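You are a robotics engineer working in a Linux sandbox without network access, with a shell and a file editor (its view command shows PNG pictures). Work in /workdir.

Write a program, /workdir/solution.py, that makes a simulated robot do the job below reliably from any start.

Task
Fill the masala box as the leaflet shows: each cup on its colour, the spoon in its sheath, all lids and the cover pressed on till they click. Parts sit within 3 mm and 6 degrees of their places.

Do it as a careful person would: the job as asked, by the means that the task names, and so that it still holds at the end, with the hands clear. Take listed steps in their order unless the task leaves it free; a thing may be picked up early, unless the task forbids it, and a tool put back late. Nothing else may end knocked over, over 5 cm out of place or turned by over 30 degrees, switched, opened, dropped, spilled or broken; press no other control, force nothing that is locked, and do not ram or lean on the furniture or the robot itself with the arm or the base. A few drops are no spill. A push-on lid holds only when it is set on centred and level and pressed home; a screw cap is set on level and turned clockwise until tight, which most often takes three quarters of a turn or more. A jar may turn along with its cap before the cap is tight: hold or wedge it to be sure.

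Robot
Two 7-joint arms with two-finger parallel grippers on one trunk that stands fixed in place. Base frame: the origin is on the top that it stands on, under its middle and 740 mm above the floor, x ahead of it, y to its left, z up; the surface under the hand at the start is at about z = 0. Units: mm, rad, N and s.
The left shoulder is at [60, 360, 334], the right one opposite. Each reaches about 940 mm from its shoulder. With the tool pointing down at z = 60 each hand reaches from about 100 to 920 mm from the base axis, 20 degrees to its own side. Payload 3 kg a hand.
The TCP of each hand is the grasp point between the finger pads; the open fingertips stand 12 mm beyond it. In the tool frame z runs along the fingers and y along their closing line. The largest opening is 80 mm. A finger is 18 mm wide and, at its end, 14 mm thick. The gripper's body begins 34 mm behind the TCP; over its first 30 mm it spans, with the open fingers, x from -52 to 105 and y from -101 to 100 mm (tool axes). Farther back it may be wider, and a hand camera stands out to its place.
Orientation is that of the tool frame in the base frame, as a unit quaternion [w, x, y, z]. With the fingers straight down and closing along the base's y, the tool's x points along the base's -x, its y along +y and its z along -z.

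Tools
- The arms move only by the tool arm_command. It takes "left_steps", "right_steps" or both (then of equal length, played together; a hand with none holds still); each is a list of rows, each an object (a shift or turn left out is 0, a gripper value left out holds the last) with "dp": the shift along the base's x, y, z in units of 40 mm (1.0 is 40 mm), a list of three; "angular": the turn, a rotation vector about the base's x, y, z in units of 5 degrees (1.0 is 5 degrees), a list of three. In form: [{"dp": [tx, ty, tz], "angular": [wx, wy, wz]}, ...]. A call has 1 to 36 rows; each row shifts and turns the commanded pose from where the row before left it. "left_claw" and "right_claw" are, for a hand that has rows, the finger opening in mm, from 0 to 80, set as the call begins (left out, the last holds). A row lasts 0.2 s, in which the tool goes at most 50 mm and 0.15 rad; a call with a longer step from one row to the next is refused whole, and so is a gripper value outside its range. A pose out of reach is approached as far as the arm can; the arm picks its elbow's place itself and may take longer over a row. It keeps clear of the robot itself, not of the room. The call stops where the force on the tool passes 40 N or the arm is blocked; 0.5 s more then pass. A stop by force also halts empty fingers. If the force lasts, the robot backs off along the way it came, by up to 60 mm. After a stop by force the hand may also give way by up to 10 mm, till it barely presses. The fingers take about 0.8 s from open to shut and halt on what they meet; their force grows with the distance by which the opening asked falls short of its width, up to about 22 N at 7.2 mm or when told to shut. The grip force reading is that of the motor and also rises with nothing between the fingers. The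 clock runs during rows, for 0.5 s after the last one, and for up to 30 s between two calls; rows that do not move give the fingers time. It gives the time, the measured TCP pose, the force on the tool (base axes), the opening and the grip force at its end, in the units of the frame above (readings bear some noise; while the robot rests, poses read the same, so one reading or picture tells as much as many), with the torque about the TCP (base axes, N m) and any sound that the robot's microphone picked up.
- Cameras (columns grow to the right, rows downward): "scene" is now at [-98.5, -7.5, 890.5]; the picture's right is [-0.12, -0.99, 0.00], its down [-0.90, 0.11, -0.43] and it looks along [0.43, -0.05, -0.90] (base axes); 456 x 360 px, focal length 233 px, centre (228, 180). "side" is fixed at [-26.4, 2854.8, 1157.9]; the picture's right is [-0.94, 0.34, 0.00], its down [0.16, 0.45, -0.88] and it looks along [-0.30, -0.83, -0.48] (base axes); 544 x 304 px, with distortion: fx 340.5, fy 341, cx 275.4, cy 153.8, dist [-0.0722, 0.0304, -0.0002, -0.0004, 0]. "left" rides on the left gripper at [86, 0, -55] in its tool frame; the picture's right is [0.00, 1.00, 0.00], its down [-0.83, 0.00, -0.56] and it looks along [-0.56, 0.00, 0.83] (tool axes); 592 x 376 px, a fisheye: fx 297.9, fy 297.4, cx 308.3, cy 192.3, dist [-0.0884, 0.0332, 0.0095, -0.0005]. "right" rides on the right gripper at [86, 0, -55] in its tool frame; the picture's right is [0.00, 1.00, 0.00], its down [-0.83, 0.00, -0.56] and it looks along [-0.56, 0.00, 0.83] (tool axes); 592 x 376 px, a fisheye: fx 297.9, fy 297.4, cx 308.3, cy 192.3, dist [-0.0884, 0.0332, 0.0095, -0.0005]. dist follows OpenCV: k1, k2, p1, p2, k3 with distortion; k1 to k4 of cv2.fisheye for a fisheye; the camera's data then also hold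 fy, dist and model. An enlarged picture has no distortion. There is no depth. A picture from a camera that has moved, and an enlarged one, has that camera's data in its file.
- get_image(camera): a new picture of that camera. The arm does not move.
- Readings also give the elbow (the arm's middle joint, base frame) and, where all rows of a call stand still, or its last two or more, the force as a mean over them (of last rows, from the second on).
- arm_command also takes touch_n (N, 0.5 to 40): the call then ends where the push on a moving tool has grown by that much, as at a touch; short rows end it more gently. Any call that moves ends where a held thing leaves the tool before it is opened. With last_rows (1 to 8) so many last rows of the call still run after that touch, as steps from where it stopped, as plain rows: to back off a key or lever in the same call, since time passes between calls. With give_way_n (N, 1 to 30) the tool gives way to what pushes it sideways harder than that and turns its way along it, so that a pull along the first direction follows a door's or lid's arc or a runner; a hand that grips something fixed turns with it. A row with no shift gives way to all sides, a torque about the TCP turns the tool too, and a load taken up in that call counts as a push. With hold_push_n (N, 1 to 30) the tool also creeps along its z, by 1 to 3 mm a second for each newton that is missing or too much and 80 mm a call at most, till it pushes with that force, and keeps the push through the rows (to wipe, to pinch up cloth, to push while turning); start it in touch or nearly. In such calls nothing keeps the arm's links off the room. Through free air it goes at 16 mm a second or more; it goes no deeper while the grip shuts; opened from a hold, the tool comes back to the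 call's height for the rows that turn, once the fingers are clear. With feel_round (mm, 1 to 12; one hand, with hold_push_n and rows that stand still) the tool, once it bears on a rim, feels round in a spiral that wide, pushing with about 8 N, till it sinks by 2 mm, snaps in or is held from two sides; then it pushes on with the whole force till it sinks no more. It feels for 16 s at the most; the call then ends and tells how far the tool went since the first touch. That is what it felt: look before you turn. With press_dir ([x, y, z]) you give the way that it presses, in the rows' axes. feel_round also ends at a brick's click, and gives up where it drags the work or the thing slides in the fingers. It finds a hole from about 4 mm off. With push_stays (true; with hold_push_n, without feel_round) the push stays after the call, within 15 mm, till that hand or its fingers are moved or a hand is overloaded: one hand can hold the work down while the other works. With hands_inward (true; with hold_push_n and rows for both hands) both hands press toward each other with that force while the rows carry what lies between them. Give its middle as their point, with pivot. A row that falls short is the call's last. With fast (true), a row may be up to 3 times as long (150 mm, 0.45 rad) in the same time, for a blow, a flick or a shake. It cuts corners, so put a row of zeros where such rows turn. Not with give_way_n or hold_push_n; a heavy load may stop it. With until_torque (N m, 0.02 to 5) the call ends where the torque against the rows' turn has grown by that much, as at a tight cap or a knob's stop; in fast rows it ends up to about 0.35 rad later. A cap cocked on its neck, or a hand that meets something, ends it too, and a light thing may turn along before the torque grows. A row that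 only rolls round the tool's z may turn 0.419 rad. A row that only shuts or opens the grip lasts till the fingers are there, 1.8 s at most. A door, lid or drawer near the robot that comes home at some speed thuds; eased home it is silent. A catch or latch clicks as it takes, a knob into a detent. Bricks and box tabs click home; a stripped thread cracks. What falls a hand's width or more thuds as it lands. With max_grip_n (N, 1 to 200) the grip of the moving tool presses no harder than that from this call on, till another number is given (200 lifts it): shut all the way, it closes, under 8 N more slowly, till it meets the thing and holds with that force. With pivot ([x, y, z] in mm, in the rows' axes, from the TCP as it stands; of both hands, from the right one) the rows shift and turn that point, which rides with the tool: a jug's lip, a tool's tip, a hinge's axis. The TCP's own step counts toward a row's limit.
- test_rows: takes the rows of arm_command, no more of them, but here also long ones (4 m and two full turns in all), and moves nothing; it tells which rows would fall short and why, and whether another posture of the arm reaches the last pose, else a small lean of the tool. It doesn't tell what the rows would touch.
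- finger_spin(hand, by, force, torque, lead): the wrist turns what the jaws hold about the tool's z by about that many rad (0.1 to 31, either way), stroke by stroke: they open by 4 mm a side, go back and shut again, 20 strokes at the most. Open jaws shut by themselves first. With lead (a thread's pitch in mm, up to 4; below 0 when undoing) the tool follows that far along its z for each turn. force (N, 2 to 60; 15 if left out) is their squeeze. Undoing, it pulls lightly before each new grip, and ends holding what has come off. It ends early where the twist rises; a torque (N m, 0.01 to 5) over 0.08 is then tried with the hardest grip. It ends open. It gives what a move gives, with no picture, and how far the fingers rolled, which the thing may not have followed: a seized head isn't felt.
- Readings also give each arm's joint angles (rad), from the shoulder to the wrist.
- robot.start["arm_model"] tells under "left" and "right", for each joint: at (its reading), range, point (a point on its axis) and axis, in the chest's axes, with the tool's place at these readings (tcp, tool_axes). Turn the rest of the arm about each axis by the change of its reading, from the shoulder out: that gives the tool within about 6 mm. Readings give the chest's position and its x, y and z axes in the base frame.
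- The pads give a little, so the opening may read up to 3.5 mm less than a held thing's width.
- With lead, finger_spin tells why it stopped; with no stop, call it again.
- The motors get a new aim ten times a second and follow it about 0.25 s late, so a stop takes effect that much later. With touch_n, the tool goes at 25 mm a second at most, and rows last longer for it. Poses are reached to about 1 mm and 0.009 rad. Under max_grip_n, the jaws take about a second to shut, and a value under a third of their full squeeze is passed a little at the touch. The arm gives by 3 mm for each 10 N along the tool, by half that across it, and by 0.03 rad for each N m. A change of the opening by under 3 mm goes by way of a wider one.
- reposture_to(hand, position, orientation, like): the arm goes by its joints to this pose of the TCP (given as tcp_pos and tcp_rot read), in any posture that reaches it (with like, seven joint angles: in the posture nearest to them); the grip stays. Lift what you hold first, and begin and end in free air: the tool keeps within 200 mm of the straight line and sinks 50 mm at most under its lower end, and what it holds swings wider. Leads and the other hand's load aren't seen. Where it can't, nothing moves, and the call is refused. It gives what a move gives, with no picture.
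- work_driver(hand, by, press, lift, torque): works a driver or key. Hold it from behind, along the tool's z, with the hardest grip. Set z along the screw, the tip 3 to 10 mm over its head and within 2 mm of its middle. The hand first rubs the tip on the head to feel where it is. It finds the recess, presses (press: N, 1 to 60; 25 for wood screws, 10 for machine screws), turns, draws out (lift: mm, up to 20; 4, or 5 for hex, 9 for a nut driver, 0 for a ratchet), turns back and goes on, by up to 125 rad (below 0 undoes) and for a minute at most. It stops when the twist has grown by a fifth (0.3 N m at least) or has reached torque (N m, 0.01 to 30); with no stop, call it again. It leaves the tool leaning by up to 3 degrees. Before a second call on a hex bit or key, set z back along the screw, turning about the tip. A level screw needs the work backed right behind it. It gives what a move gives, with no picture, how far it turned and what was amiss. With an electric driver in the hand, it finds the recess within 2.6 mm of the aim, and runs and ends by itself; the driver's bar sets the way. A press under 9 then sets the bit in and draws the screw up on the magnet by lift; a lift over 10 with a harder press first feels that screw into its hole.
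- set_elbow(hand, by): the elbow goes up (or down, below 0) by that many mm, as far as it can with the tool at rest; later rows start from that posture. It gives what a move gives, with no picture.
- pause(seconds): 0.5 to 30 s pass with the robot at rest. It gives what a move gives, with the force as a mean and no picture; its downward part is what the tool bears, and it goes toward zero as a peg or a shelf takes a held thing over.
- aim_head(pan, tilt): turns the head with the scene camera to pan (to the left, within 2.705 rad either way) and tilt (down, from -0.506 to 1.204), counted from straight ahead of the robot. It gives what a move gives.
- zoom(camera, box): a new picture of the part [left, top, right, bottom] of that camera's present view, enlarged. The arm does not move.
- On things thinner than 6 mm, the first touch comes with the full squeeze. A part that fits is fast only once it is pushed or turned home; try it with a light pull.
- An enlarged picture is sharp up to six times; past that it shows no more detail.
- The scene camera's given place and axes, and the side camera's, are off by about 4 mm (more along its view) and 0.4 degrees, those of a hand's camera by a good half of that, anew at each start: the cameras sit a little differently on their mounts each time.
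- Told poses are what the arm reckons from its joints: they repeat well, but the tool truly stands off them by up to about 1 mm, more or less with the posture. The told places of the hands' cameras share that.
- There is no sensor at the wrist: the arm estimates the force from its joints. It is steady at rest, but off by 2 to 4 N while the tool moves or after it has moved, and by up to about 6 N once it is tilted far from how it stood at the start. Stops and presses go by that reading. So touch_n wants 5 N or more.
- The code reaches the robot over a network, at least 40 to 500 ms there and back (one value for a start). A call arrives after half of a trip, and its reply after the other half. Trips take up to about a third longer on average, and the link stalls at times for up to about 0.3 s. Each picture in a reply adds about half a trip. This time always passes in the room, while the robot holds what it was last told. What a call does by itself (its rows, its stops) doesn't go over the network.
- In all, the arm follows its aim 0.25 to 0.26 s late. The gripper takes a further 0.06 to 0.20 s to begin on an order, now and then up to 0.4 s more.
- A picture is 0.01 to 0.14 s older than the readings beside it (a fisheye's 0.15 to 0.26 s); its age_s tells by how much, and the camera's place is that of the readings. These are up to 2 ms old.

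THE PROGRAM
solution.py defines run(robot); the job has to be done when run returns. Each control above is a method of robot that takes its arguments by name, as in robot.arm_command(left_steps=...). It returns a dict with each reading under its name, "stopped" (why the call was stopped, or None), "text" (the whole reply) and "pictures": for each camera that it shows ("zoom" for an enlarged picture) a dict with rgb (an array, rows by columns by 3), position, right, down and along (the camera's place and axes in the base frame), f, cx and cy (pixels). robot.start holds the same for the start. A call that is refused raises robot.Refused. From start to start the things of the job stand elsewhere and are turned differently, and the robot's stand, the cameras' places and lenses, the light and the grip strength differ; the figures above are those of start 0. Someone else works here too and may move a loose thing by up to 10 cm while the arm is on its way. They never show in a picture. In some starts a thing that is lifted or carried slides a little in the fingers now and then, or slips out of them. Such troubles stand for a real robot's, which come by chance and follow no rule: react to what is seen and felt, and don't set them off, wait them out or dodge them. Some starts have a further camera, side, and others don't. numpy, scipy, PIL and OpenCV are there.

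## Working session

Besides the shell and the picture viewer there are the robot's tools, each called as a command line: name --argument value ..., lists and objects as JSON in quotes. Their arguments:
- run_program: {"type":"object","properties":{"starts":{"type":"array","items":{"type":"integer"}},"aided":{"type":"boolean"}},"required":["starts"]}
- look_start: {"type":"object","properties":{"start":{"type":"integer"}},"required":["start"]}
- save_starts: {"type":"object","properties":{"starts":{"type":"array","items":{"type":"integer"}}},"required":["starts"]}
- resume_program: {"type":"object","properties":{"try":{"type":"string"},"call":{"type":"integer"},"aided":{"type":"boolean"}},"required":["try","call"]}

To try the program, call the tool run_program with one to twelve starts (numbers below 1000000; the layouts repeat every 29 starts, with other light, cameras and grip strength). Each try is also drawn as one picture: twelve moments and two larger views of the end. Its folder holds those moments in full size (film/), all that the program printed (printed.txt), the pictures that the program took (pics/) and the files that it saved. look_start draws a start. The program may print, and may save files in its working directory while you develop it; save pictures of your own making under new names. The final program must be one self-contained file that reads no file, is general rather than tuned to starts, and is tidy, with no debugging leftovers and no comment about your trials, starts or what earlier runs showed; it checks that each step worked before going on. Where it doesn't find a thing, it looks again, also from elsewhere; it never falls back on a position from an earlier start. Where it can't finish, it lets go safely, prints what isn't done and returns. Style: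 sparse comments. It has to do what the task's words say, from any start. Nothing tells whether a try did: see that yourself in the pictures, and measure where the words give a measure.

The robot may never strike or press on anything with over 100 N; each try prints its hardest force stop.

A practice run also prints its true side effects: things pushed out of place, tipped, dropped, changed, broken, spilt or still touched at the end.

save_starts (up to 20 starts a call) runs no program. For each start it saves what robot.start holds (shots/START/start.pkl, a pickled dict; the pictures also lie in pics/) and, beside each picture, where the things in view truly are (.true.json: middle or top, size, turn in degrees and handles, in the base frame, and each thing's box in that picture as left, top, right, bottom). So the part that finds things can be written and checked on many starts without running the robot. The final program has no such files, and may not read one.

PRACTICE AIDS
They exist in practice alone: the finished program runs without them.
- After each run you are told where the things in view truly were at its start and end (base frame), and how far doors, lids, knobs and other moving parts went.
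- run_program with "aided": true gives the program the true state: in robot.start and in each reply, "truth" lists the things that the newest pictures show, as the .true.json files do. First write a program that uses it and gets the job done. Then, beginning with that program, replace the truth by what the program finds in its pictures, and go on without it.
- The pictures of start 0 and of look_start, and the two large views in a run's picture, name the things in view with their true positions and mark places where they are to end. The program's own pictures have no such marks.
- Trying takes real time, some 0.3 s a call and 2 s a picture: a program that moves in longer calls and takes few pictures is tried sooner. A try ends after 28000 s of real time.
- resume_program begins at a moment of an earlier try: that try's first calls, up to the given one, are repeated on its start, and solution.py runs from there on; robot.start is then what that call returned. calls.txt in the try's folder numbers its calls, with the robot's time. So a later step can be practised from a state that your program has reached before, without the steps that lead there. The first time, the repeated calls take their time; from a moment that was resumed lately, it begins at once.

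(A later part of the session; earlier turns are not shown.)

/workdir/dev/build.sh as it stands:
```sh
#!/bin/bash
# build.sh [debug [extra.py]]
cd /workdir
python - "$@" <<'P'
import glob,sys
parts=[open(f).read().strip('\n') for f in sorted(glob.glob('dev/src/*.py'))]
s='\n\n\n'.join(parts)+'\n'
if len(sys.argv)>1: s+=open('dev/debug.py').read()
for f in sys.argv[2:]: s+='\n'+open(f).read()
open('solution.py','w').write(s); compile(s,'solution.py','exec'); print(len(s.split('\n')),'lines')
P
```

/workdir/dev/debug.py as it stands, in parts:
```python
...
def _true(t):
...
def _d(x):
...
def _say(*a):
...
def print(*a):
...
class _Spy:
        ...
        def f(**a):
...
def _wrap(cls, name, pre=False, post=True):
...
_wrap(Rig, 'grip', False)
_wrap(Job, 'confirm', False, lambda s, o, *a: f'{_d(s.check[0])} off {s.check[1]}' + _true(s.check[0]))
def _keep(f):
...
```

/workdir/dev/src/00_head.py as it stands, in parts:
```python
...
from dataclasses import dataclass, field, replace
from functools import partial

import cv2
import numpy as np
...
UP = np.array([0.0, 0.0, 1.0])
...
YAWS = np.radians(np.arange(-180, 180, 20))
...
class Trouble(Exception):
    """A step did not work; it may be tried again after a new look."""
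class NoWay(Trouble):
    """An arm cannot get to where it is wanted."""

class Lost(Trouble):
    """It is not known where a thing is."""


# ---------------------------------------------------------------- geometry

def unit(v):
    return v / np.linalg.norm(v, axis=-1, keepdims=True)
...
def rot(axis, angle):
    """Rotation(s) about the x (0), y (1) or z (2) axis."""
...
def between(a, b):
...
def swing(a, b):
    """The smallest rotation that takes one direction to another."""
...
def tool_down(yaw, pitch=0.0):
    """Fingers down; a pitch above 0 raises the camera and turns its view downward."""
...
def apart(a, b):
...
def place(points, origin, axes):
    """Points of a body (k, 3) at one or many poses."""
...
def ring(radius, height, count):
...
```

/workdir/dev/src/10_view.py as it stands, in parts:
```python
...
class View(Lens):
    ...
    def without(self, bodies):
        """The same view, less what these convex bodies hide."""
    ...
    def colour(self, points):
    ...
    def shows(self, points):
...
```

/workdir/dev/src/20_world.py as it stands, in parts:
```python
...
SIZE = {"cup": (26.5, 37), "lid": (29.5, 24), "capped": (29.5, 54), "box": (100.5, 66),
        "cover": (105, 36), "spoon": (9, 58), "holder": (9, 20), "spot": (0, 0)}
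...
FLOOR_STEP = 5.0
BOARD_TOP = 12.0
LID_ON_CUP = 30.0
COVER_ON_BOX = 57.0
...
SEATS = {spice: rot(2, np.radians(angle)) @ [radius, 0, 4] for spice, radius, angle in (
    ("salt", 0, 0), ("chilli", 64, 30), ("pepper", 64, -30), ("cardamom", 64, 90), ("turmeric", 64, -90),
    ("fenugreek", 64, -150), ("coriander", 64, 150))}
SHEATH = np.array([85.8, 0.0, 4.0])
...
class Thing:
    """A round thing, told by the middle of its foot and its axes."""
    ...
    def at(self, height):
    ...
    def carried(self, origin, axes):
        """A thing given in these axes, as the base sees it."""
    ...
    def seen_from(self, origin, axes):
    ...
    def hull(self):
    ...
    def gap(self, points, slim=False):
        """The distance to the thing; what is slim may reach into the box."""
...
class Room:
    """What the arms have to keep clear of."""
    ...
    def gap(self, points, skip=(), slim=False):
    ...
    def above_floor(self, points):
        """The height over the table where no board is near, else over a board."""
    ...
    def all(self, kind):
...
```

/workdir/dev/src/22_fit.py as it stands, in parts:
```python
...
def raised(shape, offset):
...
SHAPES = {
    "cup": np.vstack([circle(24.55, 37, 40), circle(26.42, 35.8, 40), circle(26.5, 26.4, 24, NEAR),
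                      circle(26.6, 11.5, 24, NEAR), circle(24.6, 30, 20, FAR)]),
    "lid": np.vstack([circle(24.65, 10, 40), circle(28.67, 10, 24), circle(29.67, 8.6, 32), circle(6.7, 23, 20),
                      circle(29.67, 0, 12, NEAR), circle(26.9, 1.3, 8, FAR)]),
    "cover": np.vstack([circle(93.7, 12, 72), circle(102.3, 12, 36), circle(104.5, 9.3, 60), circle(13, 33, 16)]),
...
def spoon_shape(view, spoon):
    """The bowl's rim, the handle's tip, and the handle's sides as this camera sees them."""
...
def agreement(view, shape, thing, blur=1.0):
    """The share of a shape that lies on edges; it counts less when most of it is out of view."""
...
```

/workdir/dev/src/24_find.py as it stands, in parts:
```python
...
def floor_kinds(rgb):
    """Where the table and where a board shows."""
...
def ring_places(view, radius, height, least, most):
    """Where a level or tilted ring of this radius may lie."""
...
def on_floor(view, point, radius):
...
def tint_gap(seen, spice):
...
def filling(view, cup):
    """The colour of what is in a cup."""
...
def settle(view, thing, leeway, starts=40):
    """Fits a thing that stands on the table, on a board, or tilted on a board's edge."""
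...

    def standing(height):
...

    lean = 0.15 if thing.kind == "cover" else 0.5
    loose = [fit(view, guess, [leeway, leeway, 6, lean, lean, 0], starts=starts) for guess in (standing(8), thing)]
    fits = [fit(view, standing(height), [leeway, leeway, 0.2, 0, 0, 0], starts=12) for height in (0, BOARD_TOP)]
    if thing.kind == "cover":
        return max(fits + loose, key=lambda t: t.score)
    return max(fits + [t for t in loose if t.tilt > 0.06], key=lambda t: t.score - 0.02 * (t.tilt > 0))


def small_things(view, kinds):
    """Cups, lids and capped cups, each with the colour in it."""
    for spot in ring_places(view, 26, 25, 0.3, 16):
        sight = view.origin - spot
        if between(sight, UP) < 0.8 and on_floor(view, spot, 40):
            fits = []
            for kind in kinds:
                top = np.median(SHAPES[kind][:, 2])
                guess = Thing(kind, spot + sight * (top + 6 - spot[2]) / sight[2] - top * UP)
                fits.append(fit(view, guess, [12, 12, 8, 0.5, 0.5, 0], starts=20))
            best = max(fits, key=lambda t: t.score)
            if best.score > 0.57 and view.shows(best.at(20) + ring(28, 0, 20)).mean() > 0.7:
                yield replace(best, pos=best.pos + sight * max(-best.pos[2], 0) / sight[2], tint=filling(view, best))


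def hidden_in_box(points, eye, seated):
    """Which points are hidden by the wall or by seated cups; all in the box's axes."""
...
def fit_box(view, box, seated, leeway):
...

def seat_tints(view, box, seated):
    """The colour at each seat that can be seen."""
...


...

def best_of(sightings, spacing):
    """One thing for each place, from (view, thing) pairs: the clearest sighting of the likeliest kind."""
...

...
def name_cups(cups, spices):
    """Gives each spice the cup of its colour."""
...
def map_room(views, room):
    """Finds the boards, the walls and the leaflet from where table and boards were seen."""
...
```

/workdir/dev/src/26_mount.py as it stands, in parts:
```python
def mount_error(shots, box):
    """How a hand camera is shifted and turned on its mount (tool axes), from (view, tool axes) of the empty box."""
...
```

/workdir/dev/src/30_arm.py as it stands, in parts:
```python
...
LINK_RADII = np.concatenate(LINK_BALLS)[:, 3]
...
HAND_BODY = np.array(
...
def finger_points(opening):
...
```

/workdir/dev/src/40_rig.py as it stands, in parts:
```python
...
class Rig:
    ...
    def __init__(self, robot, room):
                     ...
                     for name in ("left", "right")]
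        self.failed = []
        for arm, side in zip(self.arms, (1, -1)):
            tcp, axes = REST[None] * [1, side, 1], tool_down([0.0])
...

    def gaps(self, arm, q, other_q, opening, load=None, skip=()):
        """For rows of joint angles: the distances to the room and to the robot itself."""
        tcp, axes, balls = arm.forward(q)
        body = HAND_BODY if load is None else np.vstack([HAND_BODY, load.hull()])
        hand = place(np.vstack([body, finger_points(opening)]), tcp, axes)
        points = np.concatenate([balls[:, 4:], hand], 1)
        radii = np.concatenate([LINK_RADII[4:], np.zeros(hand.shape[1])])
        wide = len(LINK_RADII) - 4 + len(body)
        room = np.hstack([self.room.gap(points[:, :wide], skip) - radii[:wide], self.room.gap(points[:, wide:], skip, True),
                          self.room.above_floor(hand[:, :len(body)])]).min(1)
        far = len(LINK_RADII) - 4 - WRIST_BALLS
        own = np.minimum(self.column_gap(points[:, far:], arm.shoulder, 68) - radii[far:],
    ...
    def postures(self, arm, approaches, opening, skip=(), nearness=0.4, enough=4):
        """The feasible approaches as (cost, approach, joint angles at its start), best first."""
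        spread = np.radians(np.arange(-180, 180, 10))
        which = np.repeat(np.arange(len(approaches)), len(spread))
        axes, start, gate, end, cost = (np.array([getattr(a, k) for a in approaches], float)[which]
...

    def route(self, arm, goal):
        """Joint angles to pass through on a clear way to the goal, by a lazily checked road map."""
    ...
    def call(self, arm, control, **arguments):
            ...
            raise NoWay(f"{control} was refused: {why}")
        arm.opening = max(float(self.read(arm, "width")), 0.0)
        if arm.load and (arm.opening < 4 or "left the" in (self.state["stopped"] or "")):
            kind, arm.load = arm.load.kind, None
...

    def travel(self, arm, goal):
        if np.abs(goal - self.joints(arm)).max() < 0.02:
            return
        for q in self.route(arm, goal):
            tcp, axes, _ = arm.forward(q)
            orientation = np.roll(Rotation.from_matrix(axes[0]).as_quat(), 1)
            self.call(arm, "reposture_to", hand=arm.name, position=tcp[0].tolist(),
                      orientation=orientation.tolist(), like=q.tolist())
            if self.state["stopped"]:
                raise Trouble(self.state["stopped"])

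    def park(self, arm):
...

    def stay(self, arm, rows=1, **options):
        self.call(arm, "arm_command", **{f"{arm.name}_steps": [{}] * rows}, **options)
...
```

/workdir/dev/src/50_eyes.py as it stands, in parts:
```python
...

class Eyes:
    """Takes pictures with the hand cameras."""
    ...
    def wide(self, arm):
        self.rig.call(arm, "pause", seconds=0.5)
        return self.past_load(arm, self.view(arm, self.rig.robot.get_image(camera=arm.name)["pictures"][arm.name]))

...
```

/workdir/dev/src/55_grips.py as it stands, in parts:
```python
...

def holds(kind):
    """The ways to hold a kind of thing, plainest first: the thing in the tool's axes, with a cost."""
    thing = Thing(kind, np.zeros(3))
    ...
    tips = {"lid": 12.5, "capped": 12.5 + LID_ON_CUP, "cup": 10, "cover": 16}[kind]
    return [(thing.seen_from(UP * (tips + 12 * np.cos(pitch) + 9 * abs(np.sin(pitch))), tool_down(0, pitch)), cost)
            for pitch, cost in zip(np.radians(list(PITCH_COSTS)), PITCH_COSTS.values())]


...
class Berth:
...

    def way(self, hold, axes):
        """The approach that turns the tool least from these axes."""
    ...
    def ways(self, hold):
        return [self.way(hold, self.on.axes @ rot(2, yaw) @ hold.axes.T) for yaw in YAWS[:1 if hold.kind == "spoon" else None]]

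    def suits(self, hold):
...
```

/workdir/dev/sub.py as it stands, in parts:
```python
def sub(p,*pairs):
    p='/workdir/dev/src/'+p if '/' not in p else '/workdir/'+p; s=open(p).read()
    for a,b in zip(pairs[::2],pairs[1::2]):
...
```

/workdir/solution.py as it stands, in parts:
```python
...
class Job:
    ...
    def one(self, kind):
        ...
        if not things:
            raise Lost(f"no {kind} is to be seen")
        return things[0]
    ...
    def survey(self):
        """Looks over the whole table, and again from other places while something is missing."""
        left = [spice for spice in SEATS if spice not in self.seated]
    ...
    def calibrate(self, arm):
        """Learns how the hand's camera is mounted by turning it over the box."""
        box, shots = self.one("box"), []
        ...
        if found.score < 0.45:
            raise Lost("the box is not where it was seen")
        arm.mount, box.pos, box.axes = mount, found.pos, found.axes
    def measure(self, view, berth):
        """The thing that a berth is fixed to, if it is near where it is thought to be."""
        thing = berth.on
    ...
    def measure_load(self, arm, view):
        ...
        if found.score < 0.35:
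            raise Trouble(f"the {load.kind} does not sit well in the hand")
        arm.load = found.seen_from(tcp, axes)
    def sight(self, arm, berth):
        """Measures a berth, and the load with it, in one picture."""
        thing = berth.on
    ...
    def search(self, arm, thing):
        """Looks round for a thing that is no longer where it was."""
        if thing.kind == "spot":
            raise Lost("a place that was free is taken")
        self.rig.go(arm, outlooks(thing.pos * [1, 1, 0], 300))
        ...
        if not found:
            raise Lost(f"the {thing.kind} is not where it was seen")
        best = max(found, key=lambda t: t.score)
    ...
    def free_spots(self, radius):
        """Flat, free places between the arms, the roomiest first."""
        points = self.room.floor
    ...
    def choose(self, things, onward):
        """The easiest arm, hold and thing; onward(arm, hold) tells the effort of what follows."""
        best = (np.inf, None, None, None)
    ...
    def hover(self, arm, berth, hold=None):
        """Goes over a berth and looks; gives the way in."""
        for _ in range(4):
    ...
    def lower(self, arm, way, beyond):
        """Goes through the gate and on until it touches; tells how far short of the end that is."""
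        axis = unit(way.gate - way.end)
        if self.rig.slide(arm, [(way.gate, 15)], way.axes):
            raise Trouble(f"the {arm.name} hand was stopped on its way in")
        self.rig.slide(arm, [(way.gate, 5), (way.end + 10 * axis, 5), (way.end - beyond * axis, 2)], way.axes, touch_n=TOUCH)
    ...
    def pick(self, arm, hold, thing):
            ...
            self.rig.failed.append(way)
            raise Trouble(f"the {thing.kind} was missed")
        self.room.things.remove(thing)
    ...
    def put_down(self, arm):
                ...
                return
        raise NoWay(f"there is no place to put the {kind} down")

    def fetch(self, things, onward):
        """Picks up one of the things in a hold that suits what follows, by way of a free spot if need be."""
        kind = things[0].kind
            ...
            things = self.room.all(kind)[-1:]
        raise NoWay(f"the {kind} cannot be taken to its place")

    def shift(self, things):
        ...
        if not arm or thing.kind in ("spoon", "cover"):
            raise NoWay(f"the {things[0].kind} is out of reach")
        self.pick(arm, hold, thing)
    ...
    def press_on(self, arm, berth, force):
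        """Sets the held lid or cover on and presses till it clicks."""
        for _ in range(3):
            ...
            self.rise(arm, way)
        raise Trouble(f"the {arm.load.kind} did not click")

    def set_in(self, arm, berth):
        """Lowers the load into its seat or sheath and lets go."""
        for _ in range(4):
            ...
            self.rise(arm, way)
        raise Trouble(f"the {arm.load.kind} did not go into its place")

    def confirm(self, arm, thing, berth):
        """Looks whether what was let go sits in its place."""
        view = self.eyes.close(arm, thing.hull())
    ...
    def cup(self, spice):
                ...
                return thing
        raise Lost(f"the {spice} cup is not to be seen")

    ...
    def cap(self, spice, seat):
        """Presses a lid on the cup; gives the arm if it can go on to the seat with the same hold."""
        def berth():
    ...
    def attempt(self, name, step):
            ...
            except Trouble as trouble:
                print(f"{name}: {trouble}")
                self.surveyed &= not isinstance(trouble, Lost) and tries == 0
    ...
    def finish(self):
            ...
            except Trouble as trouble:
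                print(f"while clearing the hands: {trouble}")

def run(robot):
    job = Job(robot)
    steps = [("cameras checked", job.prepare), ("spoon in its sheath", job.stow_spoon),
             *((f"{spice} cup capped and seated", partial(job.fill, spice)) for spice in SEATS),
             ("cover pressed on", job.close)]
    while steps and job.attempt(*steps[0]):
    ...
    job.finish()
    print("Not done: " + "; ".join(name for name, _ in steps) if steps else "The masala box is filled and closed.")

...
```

```bash
cd /workdir; cp -r dev/src dev/src_v1; python - <<'E'
import sys; sys.path.insert(0,'/workdir/dev')
from sub import sub
sub('00_head.py','''class Lost(Trouble):
    """It is not known where a thing is."""
''','''class Lost(Trouble):
    """It is not known where a thing is."""


class Missing(Lost):
    """A look over the whole table did not show a thing."""
''')
sub('40_rig.py',
'''        self.failed = []
''','''        self.failed, self.still = [], False
''',
'''    def gaps(self, arm, q, other_q, opening, load=None, skip=()):
        """For rows of joint angles: the distances to the room and to the robot itself."""
        tcp, axes, balls = arm.forward(q)
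        body = HAND_BODY if load is None else np.vstack([HAND_BODY, load.hull()])
        hand = place(np.vstack([body, finger_points(opening)]), tcp, axes)
        points = np.concatenate([balls[:, 4:], hand], 1)
        radii = np.concatenate([LINK_RADII[4:], np.zeros(hand.shape[1])])
        wide = len(LINK_RADII) - 4 + len(body)
        room = np.hstack([self.room.gap(points[:, :wide], skip) - radii[:wide], self.room.gap(points[:, wide:], skip, True),
                          self.room.above_floor(hand[:, :len(body)])]).min(1)
''','''    def hand_gap(self, tcp, axes, opening, load=None, skip=()):
        """The distance of a hand and its load to the room, and their points."""
        body = place(HAND_BODY if load is None else np.vstack([HAND_BODY, load.hull()]), tcp, axes)
        fingers = place(finger_points(opening), tcp, axes)
        gaps = self.room.gap(body, skip), self.room.above_floor(body), self.room.gap(fingers, skip, True)
        return np.concatenate(gaps, -1).min(-1), np.concatenate([body[..., ::2, :], fingers[..., ::2, :]], -2)

    def gaps(self, arm, q, other_q, opening, load=None, skip=()):
        """For rows of joint angles: the distances to the room and to the robot itself."""
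        tcp, axes, balls = arm.forward(q)
        room, hand = self.hand_gap(tcp, axes, opening, load, skip)
        room = np.minimum(room, (self.room.gap(balls[:, 4:], skip) - LINK_RADII[4:]).min(1))
        points = np.concatenate([balls[:, 4:], hand], 1)
        radii = np.concatenate([LINK_RADII[4:], np.zeros(hand.shape[1])])
''',
'''        spread = np.radians(np.arange(-180, 180, 10))
        which''','''        ends = (np.array([getattr(a, k) for a in approaches]) for k in ("end", "axes"))
        approaches = [a for a, gap in zip(approaches, self.hand_gap(*ends, opening, None, skip)[0]) if gap > 2]
        if not approaches:
            return []
        spread = np.radians(np.arange(-180, 180, 10))
        which''',
'''        arm.opening = max(float(self.read(arm, "width")), 0.0)
''','''        self.still = control == "pause"
        arm.opening = max(float(self.read(arm, "width")), 0.0)
''',
'''    def travel(self, arm, goal):
        if np.abs(goal - self.joints(arm)).max() < 0.02:
            return
        for q in self.route(arm, goal):
            tcp, axes, _ = arm.forward(q)
            orientation = np.roll(Rotation.from_matrix(axes[0]).as_quat(), 1)
            self.call(arm, "reposture_to", hand=arm.name, position=tcp[0].tolist(),
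                      orientation=orientation.tolist(), like=q.tolist())
            if self.state["stopped"]:
                raise Trouble(self.state["stopped"])
''','''    def repose(self, arm, goal, halvings=2):
        """Goes by the joints; in halves where the tool would swing wide or the robot finds no way."""
        start = self.joints(arm)
        tcp, axes, _ = arm.forward(np.linspace(start, goal, 17))
        wide = (np.linalg.norm(tcp - np.linspace(tcp[0], tcp[-1], 17), axis=1).max() > 170
                or tcp[:, 2].min() < tcp[[0, -1], 2].min() - 40)
        if not wide:
            try:
                self.call(arm, "reposture_to", hand=arm.name, position=tcp[-1].tolist(), like=goal.tolist(),
                          orientation=np.roll(Rotation.from_matrix(axes[-1]).as_quat(), 1).tolist())
                if self.state["stopped"]:
                    raise Trouble(self.state["stopped"])
                return
            except NoWay:
                if not halvings:
                    raise
        for q in ((start + goal) / 2, goal):
            self.repose(arm, q, halvings - (not wide))

    def travel(self, arm, goal):
        if np.abs(goal - self.joints(arm)).max() > 0.02:
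            for q in self.route(arm, goal):
                self.repose(arm, q)
''',
'''    def stay(self''','''    def calm(self, arm):
        if not self.still:
            self.call(arm, "pause", seconds=0.5)

    def stay(self''')
sub('50_eyes.py',
'''class Eyes:''','''def slant_outlooks(thing, distance=210):
    """Poses in which the hand camera sees a thing aslant."""
    poses = []
    for pitch, cost in ((0, 0), (15, 0), (30, 0.6)):
        for aside in (-0.6, -0.3, 0, 0.3, 0.6):
            sight = unit(np.array([-0.4, aside, 1]))
            for axes in tool_down(YAWS, np.radians(pitch)):
                slant = between(-axes @ sight, thing.axis)
                if 0.55 < slant < 0.85:
                    poses.append(pose_only(axes, thing.at(25) - axes @ (distance * sight + CAMERA), cost))
    return poses


class Eyes:''',
'''        self.rig.call(arm, "pause", seconds=0.5)
        return self.past_load''','''        self.rig.calm(arm)
        return self.past_load''',
'''        self.rig.call(arm, "pause", seconds=0.5)
        lens,''','''        self.rig.calm(arm)
        lens,''')
sub('55_grips.py',
'''def holds(kind):
    """The ways''','''def holds(kind, leans=(0,)):
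    """The ways''',
'''    return [(thing.seen_from(UP * (tips + 12 * np.cos(pitch) + 9 * abs(np.sin(pitch))), tool_down(0, pitch)), cost)
            for pitch, cost in zip(np.radians(list(PITCH_COSTS)), PITCH_COSTS.values())]
''','''    return [(thing.seen_from(UP * (tips + 12 * np.cos(pitch) + 9 * abs(np.sin(pitch)) + 20 * abs(lean)),
                             rot(0, lean) @ tool_down(0, pitch)), cost)
            for pitch, cost in zip(np.radians(list(PITCH_COSTS)), PITCH_COSTS.values()) for lean in leans]


def squared(load):
    """A load as the closing pads leave it: midway between them and square to their faces."""
    height = SIZE[load.kind][1] - 5
    axes = swing(load.axis, load.axis * [1, 0, 1]) @ load.axes
    return replace(load, axes=axes, pos=load.at(height) * [1, 0, 1] - height * axes[:, 2])
''',
'''        return [self.way(hold, self.on.axes @ rot(2, yaw) @ hold.axes.T) for yaw in YAWS[:1 if hold.kind == "spoon" else None]]
''','''        yaws = [0.0] if hold.kind == "spoon" else np.radians(np.arange(0, 360, 10))
        return [self.way(hold, self.on.axes @ rot(2, yaw) @ hold.axes.T) for yaw in yaws]
''',
'''    def way(self, hold, axes):''','''    def outskirts(self):
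        """What a picture of the berth has to take in."""
        if self.on.kind in ("box", "spot"):
            return self.foot + np.vstack([ring(60, z, 8) for z in (0, 30)])
        return self.on.hull()

    def way(self, hold, axes):''')
sub('24_find.py',
'''    lean = 0.15 if thing.kind == "cover" else 0.5
    loose = [fit(view, guess, [leeway, leeway, 6, lean, lean, 0], starts=starts) for guess in (standing(8), thing)]
    fits = [fit(view, standing(height), [leeway, leeway, 0.2, 0, 0, 0], starts=12) for height in (0, BOARD_TOP)]
    if thing.kind == "cover":
        return max(fits + loose, key=lambda t: t.score)
    return max(fits + [t for t in loose if t.tilt > 0.06], key=lambda t: t.score - 0.02 * (t.tilt > 0))
''','''    lean = 0.15 if thing.kind == "cover" else 0.5
    loose = [fit(view, guess, [leeway, leeway, rise, lean, lean, 0], starts=starts)
             for guess, rise in ((standing(7.5), 2.5), (thing, 5))]
    fits = [fit(view, standing(height), [leeway, leeway, 0.4, 0, 0, 0], starts=16) for height in (0, BOARD_TOP)]
    if thing.kind == "cover":
        return max(fits + loose, key=lambda t: t.score)
    return max(fits + [t for t in loose if t.tilt > 0.06 or t.pos[2] > 20], key=lambda t: t.score - 0.02 * (t.tilt > 0))


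def as_kind(kind, point, eye):
    """A thing of this kind near the table, its top on the line of sight through a point."""
    top = np.median(SHAPES[kind][:, 2])
    return Thing(kind, point + (eye - point) * (top + 6 - point[2]) / (eye - point)[2] - top * UP)
''',
'''def small_things(view, kinds):
    """Cups, lids and capped cups, each with the colour in it."""
    for spot in ring_places(view, 26, 25, 0.3, 16):
        sight = view.origin - spot
        if between(sight, UP) < 0.8 and on_floor(view, spot, 40):
            fits = []
            for kind in kinds:
                top = np.median(SHAPES[kind][:, 2])
                guess = Thing(kind, spot + sight * (top + 6 - spot[2]) / sight[2] - top * UP)
                fits.append(fit(view, guess, [12, 12, 8, 0.5, 0.5, 0], starts=20))
            best = max(fits, key=lambda t: t.score)
            if best.score > 0.57 and view.shows(best.at(20) + ring(28, 0, 20)).mean() > 0.7:
                yield replace(best, pos=best.pos + sight * max(-best.pos[2], 0) / sight[2], tint=filling(view, best))
''','''def small_things(view, kinds):
    """What may be cups, lids or capped cups."""
    for spot in ring_places(view, 26, 25, 0.3, 16):
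        if between(view.origin - spot, UP) < 0.8 and on_floor(view, spot, 40):
            best = max((fit(view, as_kind(kind, spot, view.origin), [12, 12, 8, 0.5, 0.5, 0], starts=20) for kind in kinds),
                       key=lambda t: t.score)
            if best.score > 0.55 and view.shows(best.at(20) + ring(28, 0, 20)).mean() > 0.7:
                yield best


def identify(view, thing, kinds):
    """Which of the kinds a small thing is, from an enlarged picture."""
    top = thing.at(np.median(SHAPES[thing.kind][:, 2]))
    guesses = [thing if kind == thing.kind else as_kind(kind, top, view.origin) for kind in kinds]
    return max((settle(view, guess, 6, 24) for guess in guesses), key=lambda t: t.score)
''')
E
cat > dev/src/60_job.py <<'E'
# ---------------------------------------------------------------- keeping track of the things

SURVEY = {"left": ((500, 350), (250, 350), (250, 100), (500, 100)),
          "right": ((500, -150), (250, -150), (250, -400), (250, -620), (500, -620), (500, -400))}
SURVEY_SHIFTS = ((0, 0), (90, 120), (-70, -90))
SMALL = ("cup", "lid", "capped")


class Lookout:
    """Finds and measures the things."""

    def __init__(self, robot):
        self.room = Room()
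        self.rig = Rig(robot, self.room)
        self.eyes = Eyes(self.rig)
        self.seated, self.capped = [], []
        self.stowed = self.surveyed = False

    def one(self, kind):
        things = self.room.all(kind)
        if not things:
            raise Missing(f"no {kind} is to be seen")
        return things[0]

    def cup(self, spice):
        for thing in self.room.things:
            if thing.spice == spice:
                return thing
        raise Missing(f"the {spice} cup is not to be seen")

    def sightings(self, arm, view, kinds, known=()):
        """(view, thing) pairs from a wide view; small things not yet well known get an enlarged picture."""
        finders = {"box": partial(boxes, seated=self.seated), "cover": covers, "holder": holders}
        seen = [(view, thing) for kind in kinds if kind in finders for thing in finders[kind](view)]
        small = [kind for kind in kinds if kind in SMALL]
        for thing in small_things(view, small) if small else ():
            near = [t.score for _, t in known if t.kind in SMALL and apart(t.at(20), thing.at(20)) < 25]
            if max(near, default=0) < 0.7 and len(near) < 3:
                close = self.eyes.past_load(arm, self.eyes.close(arm, thing.hull()))
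                thing = identify(close, thing, small)
                if thing.score > 0.48:
                    seen.append((close, replace(thing, tint=filling(view, thing))))
        return seen

    def survey(self):
        """Looks over the whole table, and again from other places while something is missing."""
        left = [spice for spice in SEATS if spice not in self.seated]
        unlidded = [spice for spice in left if spice not in self.capped]
        wanted = {"box": 1, "cover": 1, "holder": int(not self.stowed), "cup": len(unlidded), "lid": len(unlidded),
                  "capped": len(left) - len(unlidded)}
        views, seen = [], []
        for shift in SURVEY_SHIFTS:
            for arm in self.rig.arms:
                for aim in SURVEY[arm.name]:
                    try:
                        self.rig.go(arm, outlooks(np.r_[np.add(aim, shift), 0]))
                    except NoWay:
                        continue
                    views.append(self.eyes.wide(arm))
                    seen += self.sightings(arm, views[-1], [kind for kind in wanted if wanted[kind]], seen)
            self.take_stock(seen, unlidded)
            map_room(views, self.room)
            if all(len(self.room.all(kind)) >= count for kind, count in wanted.items()):
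                break
        self.surveyed = True

    def take_stock(self, seen, unlidded):
        def best(kinds, spacing):
            return best_of([pair for pair in seen if pair[1].kind in kinds], spacing)

        box, cover = best(["box"], 150)[:1], best(["cover"], 150)[:1]
        small = [t for t in best(SMALL, 40) if all(apart(t.pos, b.pos) > 110 for b in box)]
        cups = name_cups([t for t in small if t.kind == "cup"], unlidded)
        lids = [t for t in small if t.kind == "lid"][:len(unlidded)]
        capped = [replace(t, spice=spice) for t, spice in zip((t for t in small if t.kind == "capped"),
                                                              (s for s in self.capped if s not in self.seated))]
        things = box + cover + cups + lids + capped
        holder = [h for h in best(["holder"], 30) if all(apart(h.pos, t.pos) > SIZE[t.kind][0] for t in things)][:1]
        self.room.things = things + (holder or self.room.all("holder"))
        if not self.stowed:
            self.room.things += [replace(h, kind="spoon") for h in self.room.all("holder")]

    def calibrate(self, arm):
        """Learns how the hand's camera is mounted by turning it over the box."""
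        box, shots = self.one("box"), []
        self.rig.go(arm, [pose_only(tool_down(yaw), box.at(170)) for yaw in YAWS])
        tcp, axes = self.rig.pose(arm)
        roll = self.rig.joints(arm)[6]
        for goal in np.clip(roll, arm.low[6] + 1.5, arm.high[6] - 1.5) + np.array([1.2, 0, -1.2]):
            turned = axes @ rot(2, (goal - roll) * arm.sign[6])
            self.rig.slide(arm, [(tcp, 25)], turned)
            shots.append((self.eyes.close(arm, box.hull()), self.rig.pose(arm)[1]))
        mount, found = mount_error(shots, fit_box(shots[1][0], box, (), [10, 10, 6, 0, 0, 0.1]))
        if found.score < 0.45:
            raise Lost("the box is not where it was seen")
        arm.mount, box.pos, box.axes = mount, found.pos, found.axes

    def measure(self, view, berth):
        """The thing that a berth is fixed to, if it is near where it is thought to be."""
        thing = berth.on
        if thing.kind == "spot":
            points = thing.pos + np.vstack([ring(r, 0, 24) for r in (10, 22, 34)])
            points = points[view.shows(points)]
            return thing if np.sum(~np.any(floor_kinds(view.colour(points)), 0)) < 30 else None
        if thing.kind == "box":
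            return measure_box(view, thing, self.seated, berth.offset)
        if thing.kind in ("holder", "spoon"):
            return measure_holder(view, thing)
        if thing.kind == "cup":
            found = fit(view, thing, [5, 5, 0.4 + 3 * thing.tilt, 0, 0, 0])
            return found if found.score > 0.45 and apart(found.pos, thing.pos) < 5 else None
        found = settle(view, thing, 10)
        return found if found.score > 0.52 else None

    def measure_load(self, arm, view):
        tcp, axes = self.rig.pose(arm)
        load = arm.load.carried(tcp, axes)
        shape, leeway = None, np.array([4, 1.5, 4, 0.04, 0.2, 0.04])
        if load.kind == "spoon":
            shape, leeway = spoon_shape(view, load), np.array([3, 2, 1.5, 0.05, 0.1, 0.05])
        found = fit(view, load, leeway, shape, axes, 24)
        if found.score < 0.55:
            found = max(found, fit(view, load, 2.5 * leeway, shape, axes, 80), key=lambda t: t.score)
        if found.score < 0.3:
            raise Trouble(f"the {load.kind} does not sit well in the hand")
        arm.load = found.seen_from(tcp, axes)

    def sight(self, arm, berth):
        """Measures a berth, and the load with it, in one picture."""
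        held = [arm.load.carried(*self.rig.pose(arm)).hull()] if arm.load else []
        view = self.eyes.close(arm, np.vstack([berth.outskirts(), *held]))
        if arm.load:
            self.measure_load(arm, view)
        found = self.measure(self.eyes.past_load(arm, view), berth)
        if found:
            berth.on.pos, berth.on.axes = found.pos, found.axes
        return bool(found)

    def search(self, arm, thing):
        """Looks round for a thing that is no longer where it was."""
        self.rig.go(arm, outlooks(thing.pos * [1, 1, 0], 300))
        kinds = ["holder"] if thing.kind == "spoon" else ["cup", "lid"] if thing.kind in ("cup", "lid") else [thing.kind]
        known = [(None, replace(t, score=1)) for t in self.room.things if t is not thing and t.kind in SMALL]
        found = [t for _, t in self.sightings(arm, self.eyes.wide(arm), kinds, known)
                 if t.kind == thing.kind.replace("spoon", "holder") and apart(t.pos, thing.pos) < 150
                 and (t.kind != "cup" or tint_gap(t.tint, thing.spice) < 0.4)]
        if not found:
            raise Lost(f"the {thing.kind} is not where it was seen")
        best = max(found, key=lambda t: t.score)
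        for moved in [thing] + (self.room.all("holder") if thing.kind == "spoon" else []):
            moved.pos, moved.axes = best.pos, best.axes

    def inspect(self, arm, cup):
        """Measures a cup aslant, as its tilt does not show from straight above."""
        for _ in range(4):
            outlook = self.rig.go(arm, slant_outlooks(cup))
            view = self.eyes.past_load(arm, self.eyes.close(arm, cup.hull()))
            found = max((settle(view, cup, leeway) for leeway in (5, 10)), key=lambda t: t.score)
            if found.score < 0.5 or tint_gap(filling(view, found), cup.spice) > 0.45:
                self.rig.failed.append(outlook)
                self.search(arm, cup)
                continue
            cup.pos, cup.axes = found.pos, found.axes
            if between(view.origin - cup.pos, cup.axis) > 0.4:
                return
        raise Lost(f"the {cup.spice} cup cannot be made out")

    def sits(self, arm, thing, berth):
        """Looks whether what was let go sits in its place."""
        view = self.eyes.close(arm, np.vstack([thing.hull(), berth.outskirts()]))
        shape = raised(SHAPES["lid"][:-20], LID_ON_CUP * UP) if thing.kind == "capped" else None
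        found = fit(view, thing, [5, 5, 0.3 if thing.kind == "spoon" else 5, 0.12, 0.12, 0.1], shape)
        if found.score > 0.4:
            thing.pos, thing.axes = found.pos, found.axes
        if thing.kind != "cover":
            box = fit_box(view.without([thing.hull()]), berth.on, self.seated, [8, 8, 0.5, 0, 0, 0.15])
            if box.score < 0.3:
                return False
            berth.on.pos, berth.on.axes = box.pos, box.axes
        off = found.pos - berth.foot
        return found.score > 0.4 and np.hypot(*off[:2]) < 4 and abs(off[2]) < 2.7 and found.tilt < 0.1

    def free_spots(self, radius):
        """Flat, free places between the arms, the roomiest first."""
        points = self.room.floor
        level = np.round(points[..., 2] / BOARD_TOP) * BOARD_TOP
        size = int(2 * radius / FLOOR_STEP) + 1
        flat = cv2.erode((np.abs(points[..., 2] - level) < 2).astype(np.uint8), np.ones((size, size))) > 0
        points = np.dstack([points[..., :2], level])[flat]
        room = self.room.gap(points + 10 * UP) - radius
        worth = np.minimum(room, 70) - 0.25 * np.linalg.norm((points[:, :2] - [330, 0]) * [1, 0.6], axis=1)
        worth[(room < 15) | (apart(points, np.array([-10, 0, 0])) < 200) | (points[:, 1] > 420)] = -np.inf
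        while np.isfinite(worth.max(initial=-np.inf)):
            spot = points[np.argmax(worth)]
            worth[apart(points, spot) < 50] = -np.inf
            yield Thing("spot", spot)


# ---------------------------------------------------------------- handling the things

TOUCH = 8.0


class Handler(Lookout):
    """Picks things up, sets them down and presses them on."""

    taken_from = None

    def pick_berth(self, thing):
        if thing.kind == "cover":
            return Berth(thing, back=(0, 0, -105))
        if any(apart(box.pos, thing.pos) < 100 for box in self.room.all("box")):
            return Berth(thing, lift=82, back=(-28, 0, -25))
        return Berth(thing)

    def effort(self, arm, hold, berth):
        found = berth.suits(hold) and self.rig.postures(arm, berth.ways(hold), GRIPS[hold.kind][0], berth.skip, 0, 1)
        return found[0][0] if found else np.inf

    def choose(self, things, onward, leans=(0,)):
        """The easiest arm, hold and thing; onward(arm, hold) tells the effort of what follows."""
        best = (np.inf, None, None, None)
        for hold, cost in holds(things[0].kind, leans):
            for arm in self.rig.arms:
                rest = cost + onward(arm, hold) if cost < best[0] else np.inf
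                for thing in things:
                    if rest < best[0]:
                        total = rest + self.effort(arm, hold, self.pick_berth(thing))
                        best = min(best, (total, arm, hold, thing), key=lambda option: option[0])
        return best[1:]

    def hover(self, arm, berth, hold=None):
        """Goes over a berth and looks; gives the way in."""
        for _ in range(5):
            planned = self.rig.go(arm, berth.ways(hold or arm.load), berth.skip)
            if not self.sight(arm, berth):
                if berth.on.kind == "spot":
                    raise NoWay("a place that was free is taken")
                (self.inspect if berth.on.kind == "cup" else self.search)(arm, berth.on)
                continue
            way = berth.way(hold or arm.load, planned.axes)
            if np.linalg.norm(way.end - planned.end) < 15 and np.abs(way.axes - planned.axes).max() < 0.25:
                if self.rig.hand_gap(way.end, way.axes, arm.opening, None, berth.skip)[0] > 0 and self.rig.reaches(arm, way):
                    return way
                self.rig.failed.append(way)
        raise Trouble(f"no way in to the {berth.on.kind} was found")

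    def lower(self, arm, way, beyond):
        """Goes through the gate and on until it touches; tells how far short of the end that is."""
        axis = unit(way.gate - way.end)
        if self.rig.slide(arm, [(way.gate, 15)], way.axes):
            self.rig.failed.append(way)
            raise Trouble(f"the {arm.name} hand was stopped on its way in")
        self.rig.slide(arm, [(way.gate, 5), (way.end + 10 * axis, 5), (way.end - beyond * axis, 2)], way.axes, touch_n=TOUCH)
        return (self.rig.pose(arm)[0] - way.end) @ axis

    def rise(self, arm, way):
        self.rig.slide(arm, [(self.rig.pose(arm)[0] + way.gate - way.end, 10), (way.start, 20)])

    def pick(self, arm, hold, thing):
        opening, width, force = GRIPS[thing.kind]
        if abs(arm.opening - opening) > 2:
            self.rig.grip(arm, opening)
        for _ in range(3):
            way = self.hover(arm, self.pick_berth(thing), hold)
            if self.lower(arm, way, 0) > 2.5:
                self.rig.failed.append(way)
            elif abs(self.rig.grip(arm, 0, force) - width) < 2.5:
                self.room.things.remove(thing)
                self.taken_from = replace(thing, kind="spot")
                arm.load = squared(thing.seen_from(*self.rig.pose(arm)))
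                return self.rise(arm, way)
            else:
                self.rig.grip(arm, opening)
            self.rise(arm, way)
        raise Trouble(f"the {thing.kind} was missed")

    def release(self, arm, way):
        thing, arm.load = arm.load.carried(*self.rig.pose(arm)), None
        self.rig.grip(arm, GRIPS[thing.kind][1] + 10)
        self.rise(arm, way)
        return thing

    def put_down(self, arm):
        kind = arm.load.kind
        if kind == "spoon":
            holder = self.one("holder")
            berths = (Berth(replace(holder, axes=rot(2, yaw)), lift=32) for yaw in YAWS[np.argsort(np.abs(YAWS))])
        elif kind == "cover":
            berths = [Berth(self.taken_from)]
        else:
            berths = (Berth(spot, lift=40, back=(-20, 0, -55)) for spot in self.free_spots(SIZE[kind][0] + 3))
        for berth in islice((berth for berth in berths if self.effort(arm, arm.load, berth) < 8), 6):
            try:
                way = self.hover(arm, berth)
            except NoWay:
                continue
            if self.lower(arm, way, BOARD_TOP + 2) < BOARD_TOP + 3:
                return self.room.things.append(self.release(arm, way))
            self.rise(arm, way)
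        raise NoWay(f"there is no place to put the {kind} down")

    def fetch(self, things, onward):
        """Picks up one of the things in a hold that suits what follows, by way of a free spot if need be."""
        kind = things[0].kind
        for _ in range(3):
            arm, hold, thing = self.choose(things, onward)
            if arm:
                self.pick(arm, hold, thing)
                return arm
            self.shift(things)
            things = self.room.all(kind)[-1:]
        raise NoWay(f"the {kind} cannot be taken to its place")

    def shift(self, things):
        """Moves one of the things to a place that is easier to reach."""
        for leans in ((0,), (0.17, -0.17)) if things[0].kind in SMALL else ():
            arm, hold, thing = self.choose(things, lambda arm, hold: 0, leans)
            if arm:
                self.pick(arm, hold, thing)
                return self.put_down(arm)
        raise NoWay(f"the {things[0].kind} is out of reach")

    def heard_click(self):
        return any(line.startswith("heard") and ("snap" in line or "click" in line)
                   for line in self.rig.state["text"].split("\n"))

    def press_on(self, arm, berth, force):
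        """Sets the held lid or cover on and presses till it clicks."""
        for _ in range(3):
            way = self.hover(arm, berth)
            short = self.lower(arm, way, 4)
            if not self.heard_click() and self.rig.state["stopped"] and short < 5:
                self.rig.stay(arm, 8, hold_push_n=force, press_dir=(-berth.on.axis).tolist())
            if self.heard_click():
                return way
            self.rise(arm, way)
            if berth.on.kind == "cup":
                self.inspect(arm, berth.on)
        raise Trouble(f"the {arm.load.kind} did not click")

    def set_in(self, arm, berth):
        """Lowers the load into its seat or sheath and lets go."""
        for _ in range(4):
            way = self.hover(arm, berth)
            short = self.lower(arm, way, 1.5)
            if 2.5 < short < (8 if arm.load.kind == "capped" else 21):
                self.rig.stay(arm, 3, hold_push_n=6, feel_round=3, press_dir=[0, 0, -1])
                short = self.rig.pose(arm)[0][2] - way.end[2]
            if short < 2.5:
                return self.release(arm, way)
            self.rise(arm, way)
        raise Trouble(f"the {arm.load.kind} did not go into its place")

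    def leave(self, arm, thing, berth):
        """Makes sure that what was let go is in its place."""
        if not self.sits(arm, thing, berth):
            self.room.things.append(thing)
            raise Trouble(f"the {thing.kind} does not sit in its place")

    def clear_hands(self):
        for arm in self.rig.arms:
            tcp, axes = self.rig.pose(arm)
            if arm.load is None and arm.opening < 20:
                self.rig.grip(arm, 26)
            if tcp[2] < 140:
                self.rig.slide(arm, [(tcp + 25 * UP, 10), (np.r_[tcp[:2], 150], 20)])
            if arm.load:
                self.put_down(arm)

    def let_go(self):
        """Sets whatever is still held down right where it is."""
        for arm in self.rig.arms:
            if arm.load:
                tcp, axes = self.rig.pose(arm)
                end = tcp - arm.load.carried(tcp, axes).pos[2] * UP
                way = Approach(axes, tcp, end + 90 * UP, end)
                self.lower(arm, way, 2)
                self.release(arm, way)


# ---------------------------------------------------------------- the job

class Job(Handler):
    def prepare(self):
        for arm in self.rig.arms:
            if arm.mount is None:
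                self.calibrate(arm)

    def stow_spoon(self):
        berth = Berth(self.one("box"), SHEATH, 32)
        arm = self.fetch([self.one("spoon")], partial(self.effort, berth=berth))
        self.leave(arm, self.set_in(arm, berth), berth)
        self.stowed = True

    def fill(self, spice):
        seat = Berth(self.one("box"), SEATS[spice], 82, (-28, 0, -25), (-20, 35))
        arm = None if spice in self.capped else self.cap(spice, seat)
        arm = arm or self.fetch([self.cup(spice)], partial(self.effort, berth=seat))
        self.leave(arm, self.set_in(arm, seat), seat)
        self.seated.append(spice)

    def cap(self, spice, seat):
        """Presses a lid on the cup; gives the arm if it can go on to the seat with the same hold."""
        def berth():
            return Berth(self.cup(spice), LID_ON_CUP * UP, back=(-8, 0, -70), pitches=(-5, 55))

        def onward(arm, hold):
            effort = self.effort(arm, hold, berth())
            as_cup = replace(hold, kind="capped", pos=hold.at(-LID_ON_CUP))
            return effort + (effort < np.inf and min(self.effort(arm, as_cup, seat), 4))

        self.one("lid")
        self.inspect(self.rig.handiest(slant_outlooks(self.cup(spice))), self.cup(spice))
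        if all(self.effort(arm, hold, berth()) == np.inf for hold, _ in holds("lid") for arm in self.rig.arms):
            self.shift([self.cup(spice)])
        arm = self.fetch(self.room.all("lid"), onward)
        way = self.press_on(arm, berth(), 12)
        self.capped.append(spice)
        self.room.things.remove(self.cup(spice))
        arm.load = replace(arm.load, kind="capped", pos=arm.load.at(-LID_ON_CUP), spice=spice)
        self.rise(arm, way)
        if self.effort(arm, arm.load, seat) < 6:
            return arm
        self.put_down(arm)

    def close(self):
        berth = Berth(self.one("box"), COVER_ON_BOX * UP, 30, (0, 0, -60), (-5, 20))
        arm = self.fetch([self.one("cover")], partial(self.effort, berth=berth))
        self.leave(arm, self.release(arm, self.press_on(arm, berth, 18)), berth)

    def attempt(self, name, step):
        """Runs a step, again and again after clearing the hands and looking anew."""
        missing = 0
        for tries in range(7):
            try:
                if tries:
                    self.clear_hands()
                if not self.surveyed:
                    self.survey()
                step()
                return True
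            except Trouble as trouble:
                print(f"{name}: {trouble}")
                self.surveyed &= not isinstance(trouble, Lost) and tries == 0
                missing += isinstance(trouble, Missing)
                if missing > 1:
                    break
        return False

    def finish(self):
        for move in (self.clear_hands, self.let_go, *(partial(self.rig.park, arm) for arm in self.rig.arms)):
            try:
                move()
            except Trouble as trouble:
                print(f"while clearing the hands: {trouble}")


def run(robot):
    job = Job(robot)
    steps = [("cameras checked", job.prepare), ("spoon in its sheath", job.stow_spoon),
             *((f"{spice} cup capped and seated", partial(job.fill, spice)) for spice in SEATS),
             ("cover pressed on", job.close)]
    while steps and job.attempt(*steps[0]):
        steps.pop(0)
    job.finish()
    print("Not done: " + "; ".join(name for name, _ in steps) if steps else "The masala box is filled and closed.")
E
python - <<'E'
import sys; sys.path.insert(0,'/workdir/dev')
from sub import sub
sub('00_head.py','from functools import partial\n','from functools import partial\nfrom itertools import islice\n')
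sub('24_find.py','''def seat_tints(''','''def measure_box(view, box, seated, offset):
    """The box, placed best at the seat or sheath that has this offset."""
    box = fit_box(view, replace(box, pos=box.pos * [1, 1, 0]), seated, [8, 8, 1, 0, 0, 0.1])
    if box.score < 0.45:
        return None
    detail = (raised(SHAPES["sheath"], SHEATH * [1, 1, 0]) if np.allclose(offset, SHEATH) else
              raised(SHAPES["disc"], offset) if offset[2] < 10 else SHAPES["rim"])
    detail = detail[~hidden_in_box(detail[:, :3], (view.origin - box.pos) @ box.axes, seated)]
    near = fit(view, box, [1.5, 1.5, 0, 0, 0, 0], detail, starts=8) if len(detail) > 10 else box
    return near if near.score > 0.6 else box


def seat_tints(''',
'''def best_of(''','''def measure_holder(view, thing):
    """The spoon's holder, or the spoon that stands in it."""
    holder = fit(view, replace(thing, kind="holder"), [8, 8, 1, 0, 0, 0], starts=20)
    if holder.score < 0.4:
        return None
    if thing.kind == "holder":
        return holder
    yaws = rot(2, np.radians(np.arange(0, 360, 3)))
    scores = agreement(view, SHAPES["spoon"], replace(holder, axes=yaws), 2.0)
    spoon = replace(holder, kind="spoon", axes=yaws[np.argmax(scores)])
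    spoon = fit(view, spoon, [0.7, 0.7, 0.5, 0.03, 0.03, 0.1], spoon_shape(view, spoon)[:-64], starts=12)
    return spoon if spoon.score > 0.3 else None


def best_of(''')
sub('40_rig.py','''    def route(self''','''    def handiest(self, approaches):
        return min(self.arms, key=lambda arm: min((f[0] for f in self.postures(arm, approaches, arm.opening)), default=np.inf))

    def route(self''')
sub('dev/debug.py',"_wrap(Job, 'confirm', False, lambda s, o, *a: f'{_d(s.check[0])} off {s.check[1]}' + _true(s.check[0]))",
"""_wrap(Job, 'sits', False, lambda s, o, arm, t, b: f'{_d(t)} off {t.pos - b.foot}' + _true(t) + ' box' + _true(b.on))
_wrap(Job, 'inspect', False, lambda s, o, arm, t: f'{arm.name} {_d(t)}' + _true(t))
_call = Rig.call
def _call2(self, arm, control, **k):
    try: return _call(self, arm, control, **k)
    except NoWay as e:
        _say('REFUSED', arm.name, e, self.joints(arm).round(2).tolist(), np.round(k.get('like', 0), 2).tolist(), self.pose(arm)[0], np.array(k.get('position', 0))); raise
    except Lost as e:
        _say('SLIP', arm.name, control, self.pose(arm)[0]); raise
Rig.call = _call2
_reaches = Rig.reaches
def _reaches2(self, arm, way):
    ok = _reaches(self, arm, way)
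    if not ok: _say('UNREACHED', arm.name, _d(way), self.joints(arm).round(2).tolist())
    return ok
Rig.reaches = _reaches2""")
sub('60_job.py','''            cup.pos, cup.axes = found.pos, found.axes
''','''            cup.pos, cup.axes, cup.score = found.pos, found.axes, found.score
''')
E
dev/build.sh debug; time python dev/t20.py 2>&1 | cut -c1-250
```

```text
1702 lines
0 spoon r -10 | sal r 15 | chi r 15 | pep r 15 | car r 40 regrip | tur l 40 regrip | fen l 50 regrip | cor r -38 SHIFT lid | cover l 15 [array([365., 170.,  12.]), array([215.,  40.,   0.])] 21s
1 spoon r -10 | sal l 0 | chi l 15 | pep r 15 | car r 15 | tur l 30 | fen r 15 | cor r 40 regrip | cover r 15 [array([360.,  75.,  12.]), array([335., 120.,  12.])] 14s
2 spoon l -10 | sal l 15 | chi r 15 | pep l 15 | car l 15 | tur r 30 | fen r 30 | coriander NOLID | cover r 15 [array([335.,  20.,  12.]), array([360., -25.,  12.])] 14s
3 spoon l -10 | sal l 15 | chi r 15 | pep r 15 | car r 15 | tur r 40 regrip | fen r 30 | cor r 50 regrip | cover r 15 [array([370.,  45.,  12.]), array([355.,  95.,  12.])] 23s
4 spoon l -10 | sal l 15 | chi r 15 | pep r 15 | car r 30 | tur r 30 | fen r 15 | cor l 50 regrip | cover r 15 [array([365.,  60.,  12.]), array([345., 110.,  12.])] 20s
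6 spoon l -10 | sal l 0 | chi l 15 | pep l 15 | car r 15 | tur r 15 | fen l 30 | cor r 30 | cover r 15 [array([340.,  15.,  12.]), array([310.,  55.,  12.])] 11s
9 spoon r -10 | sal l 15 | chi r 0 | pep r 15 | car r 15 | tur r 15 | fen r 50 regrip | cor l 50 regrip | cover r 15 [array([355.,  80.,  12.]), array([330., 125.,  12.])] 17s
10 spoon l -10 | sal l 15 | chi l 15 | pep r 0 | car l 15 | tur r 15 | fen r 30 | cor r 50 regrip | cover r 15 [array([340.,  20.,  12.]), array([365., -25.,  12.])] 12s
11 spoon r -10 | sal l 15 | chi l 30 | pep r 15 | car l 30 | tur r 15 | fen r 30 | cor l 40 regrip | cover l 15 [array([400.,  60.,   0.]), array([415.,  10.,   0.])] 19s
14 spoon l -10 | sal l 15 | chi r 0 | pep l 30 | car r 0 | tur l 15 | fen r 50 regrip | cor l -27 SHIFT lid | cover r 15 [array([340.,  20.,  12.]), array([365., -25.,  12.])] 21s
21 spoon r -10 | sal r 15 | chi r 0 | pep r 15 | car l 15 | tur l 15 | fen l 50 regrip | cor r 50 regrip | cover r 15 [array([365.,  65.,  12.]), array([340., 115.,  12.])] 14s
22 spoon l -10 | sal l 15 | chi l 15 | pep l 15 | car r 15 | tur r 15 | fen l 50 regrip | cor l 15 | cover r 15 [array([335.,  15.,  12.]), array([365., -25.,  12.])] 8s
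24 spoon l -10 | sal l 15 | chi r 15 | pep l 15 | car r 15 | tur l 15 | fen l 15 | cor r 15 | cover r 15 [array([340.,  15.,  12.]), array([310.,  55.,  12.])] 9s
27 spoon l 10 | sal l 15 | chi l 15 | pep r 15 | car l 15 | tur r 50 regrip | fen l -27 SHIFT lid | cor r 70 SHIFT lid | cover r 15 [array([330.,  15.,  12.]), array([330.,  65.,  12.])] 12s
real	3m35.560s
user	3m24.037s
sys	0m2.312s
```

```bash
cd /workdir; python - <<'E'
import sys; sys.path.insert(0,'/workdir/dev')
from sub import sub
sub('40_rig.py','np.concatenate([body[..., ::2, :], fingers[..., ::2, :]], -2)','np.concatenate([body, fingers], -2)')
E
dev/build.sh debug; python -m pyflakes solution.py 2>/dev/null | head
```

```text
1702 lines
```

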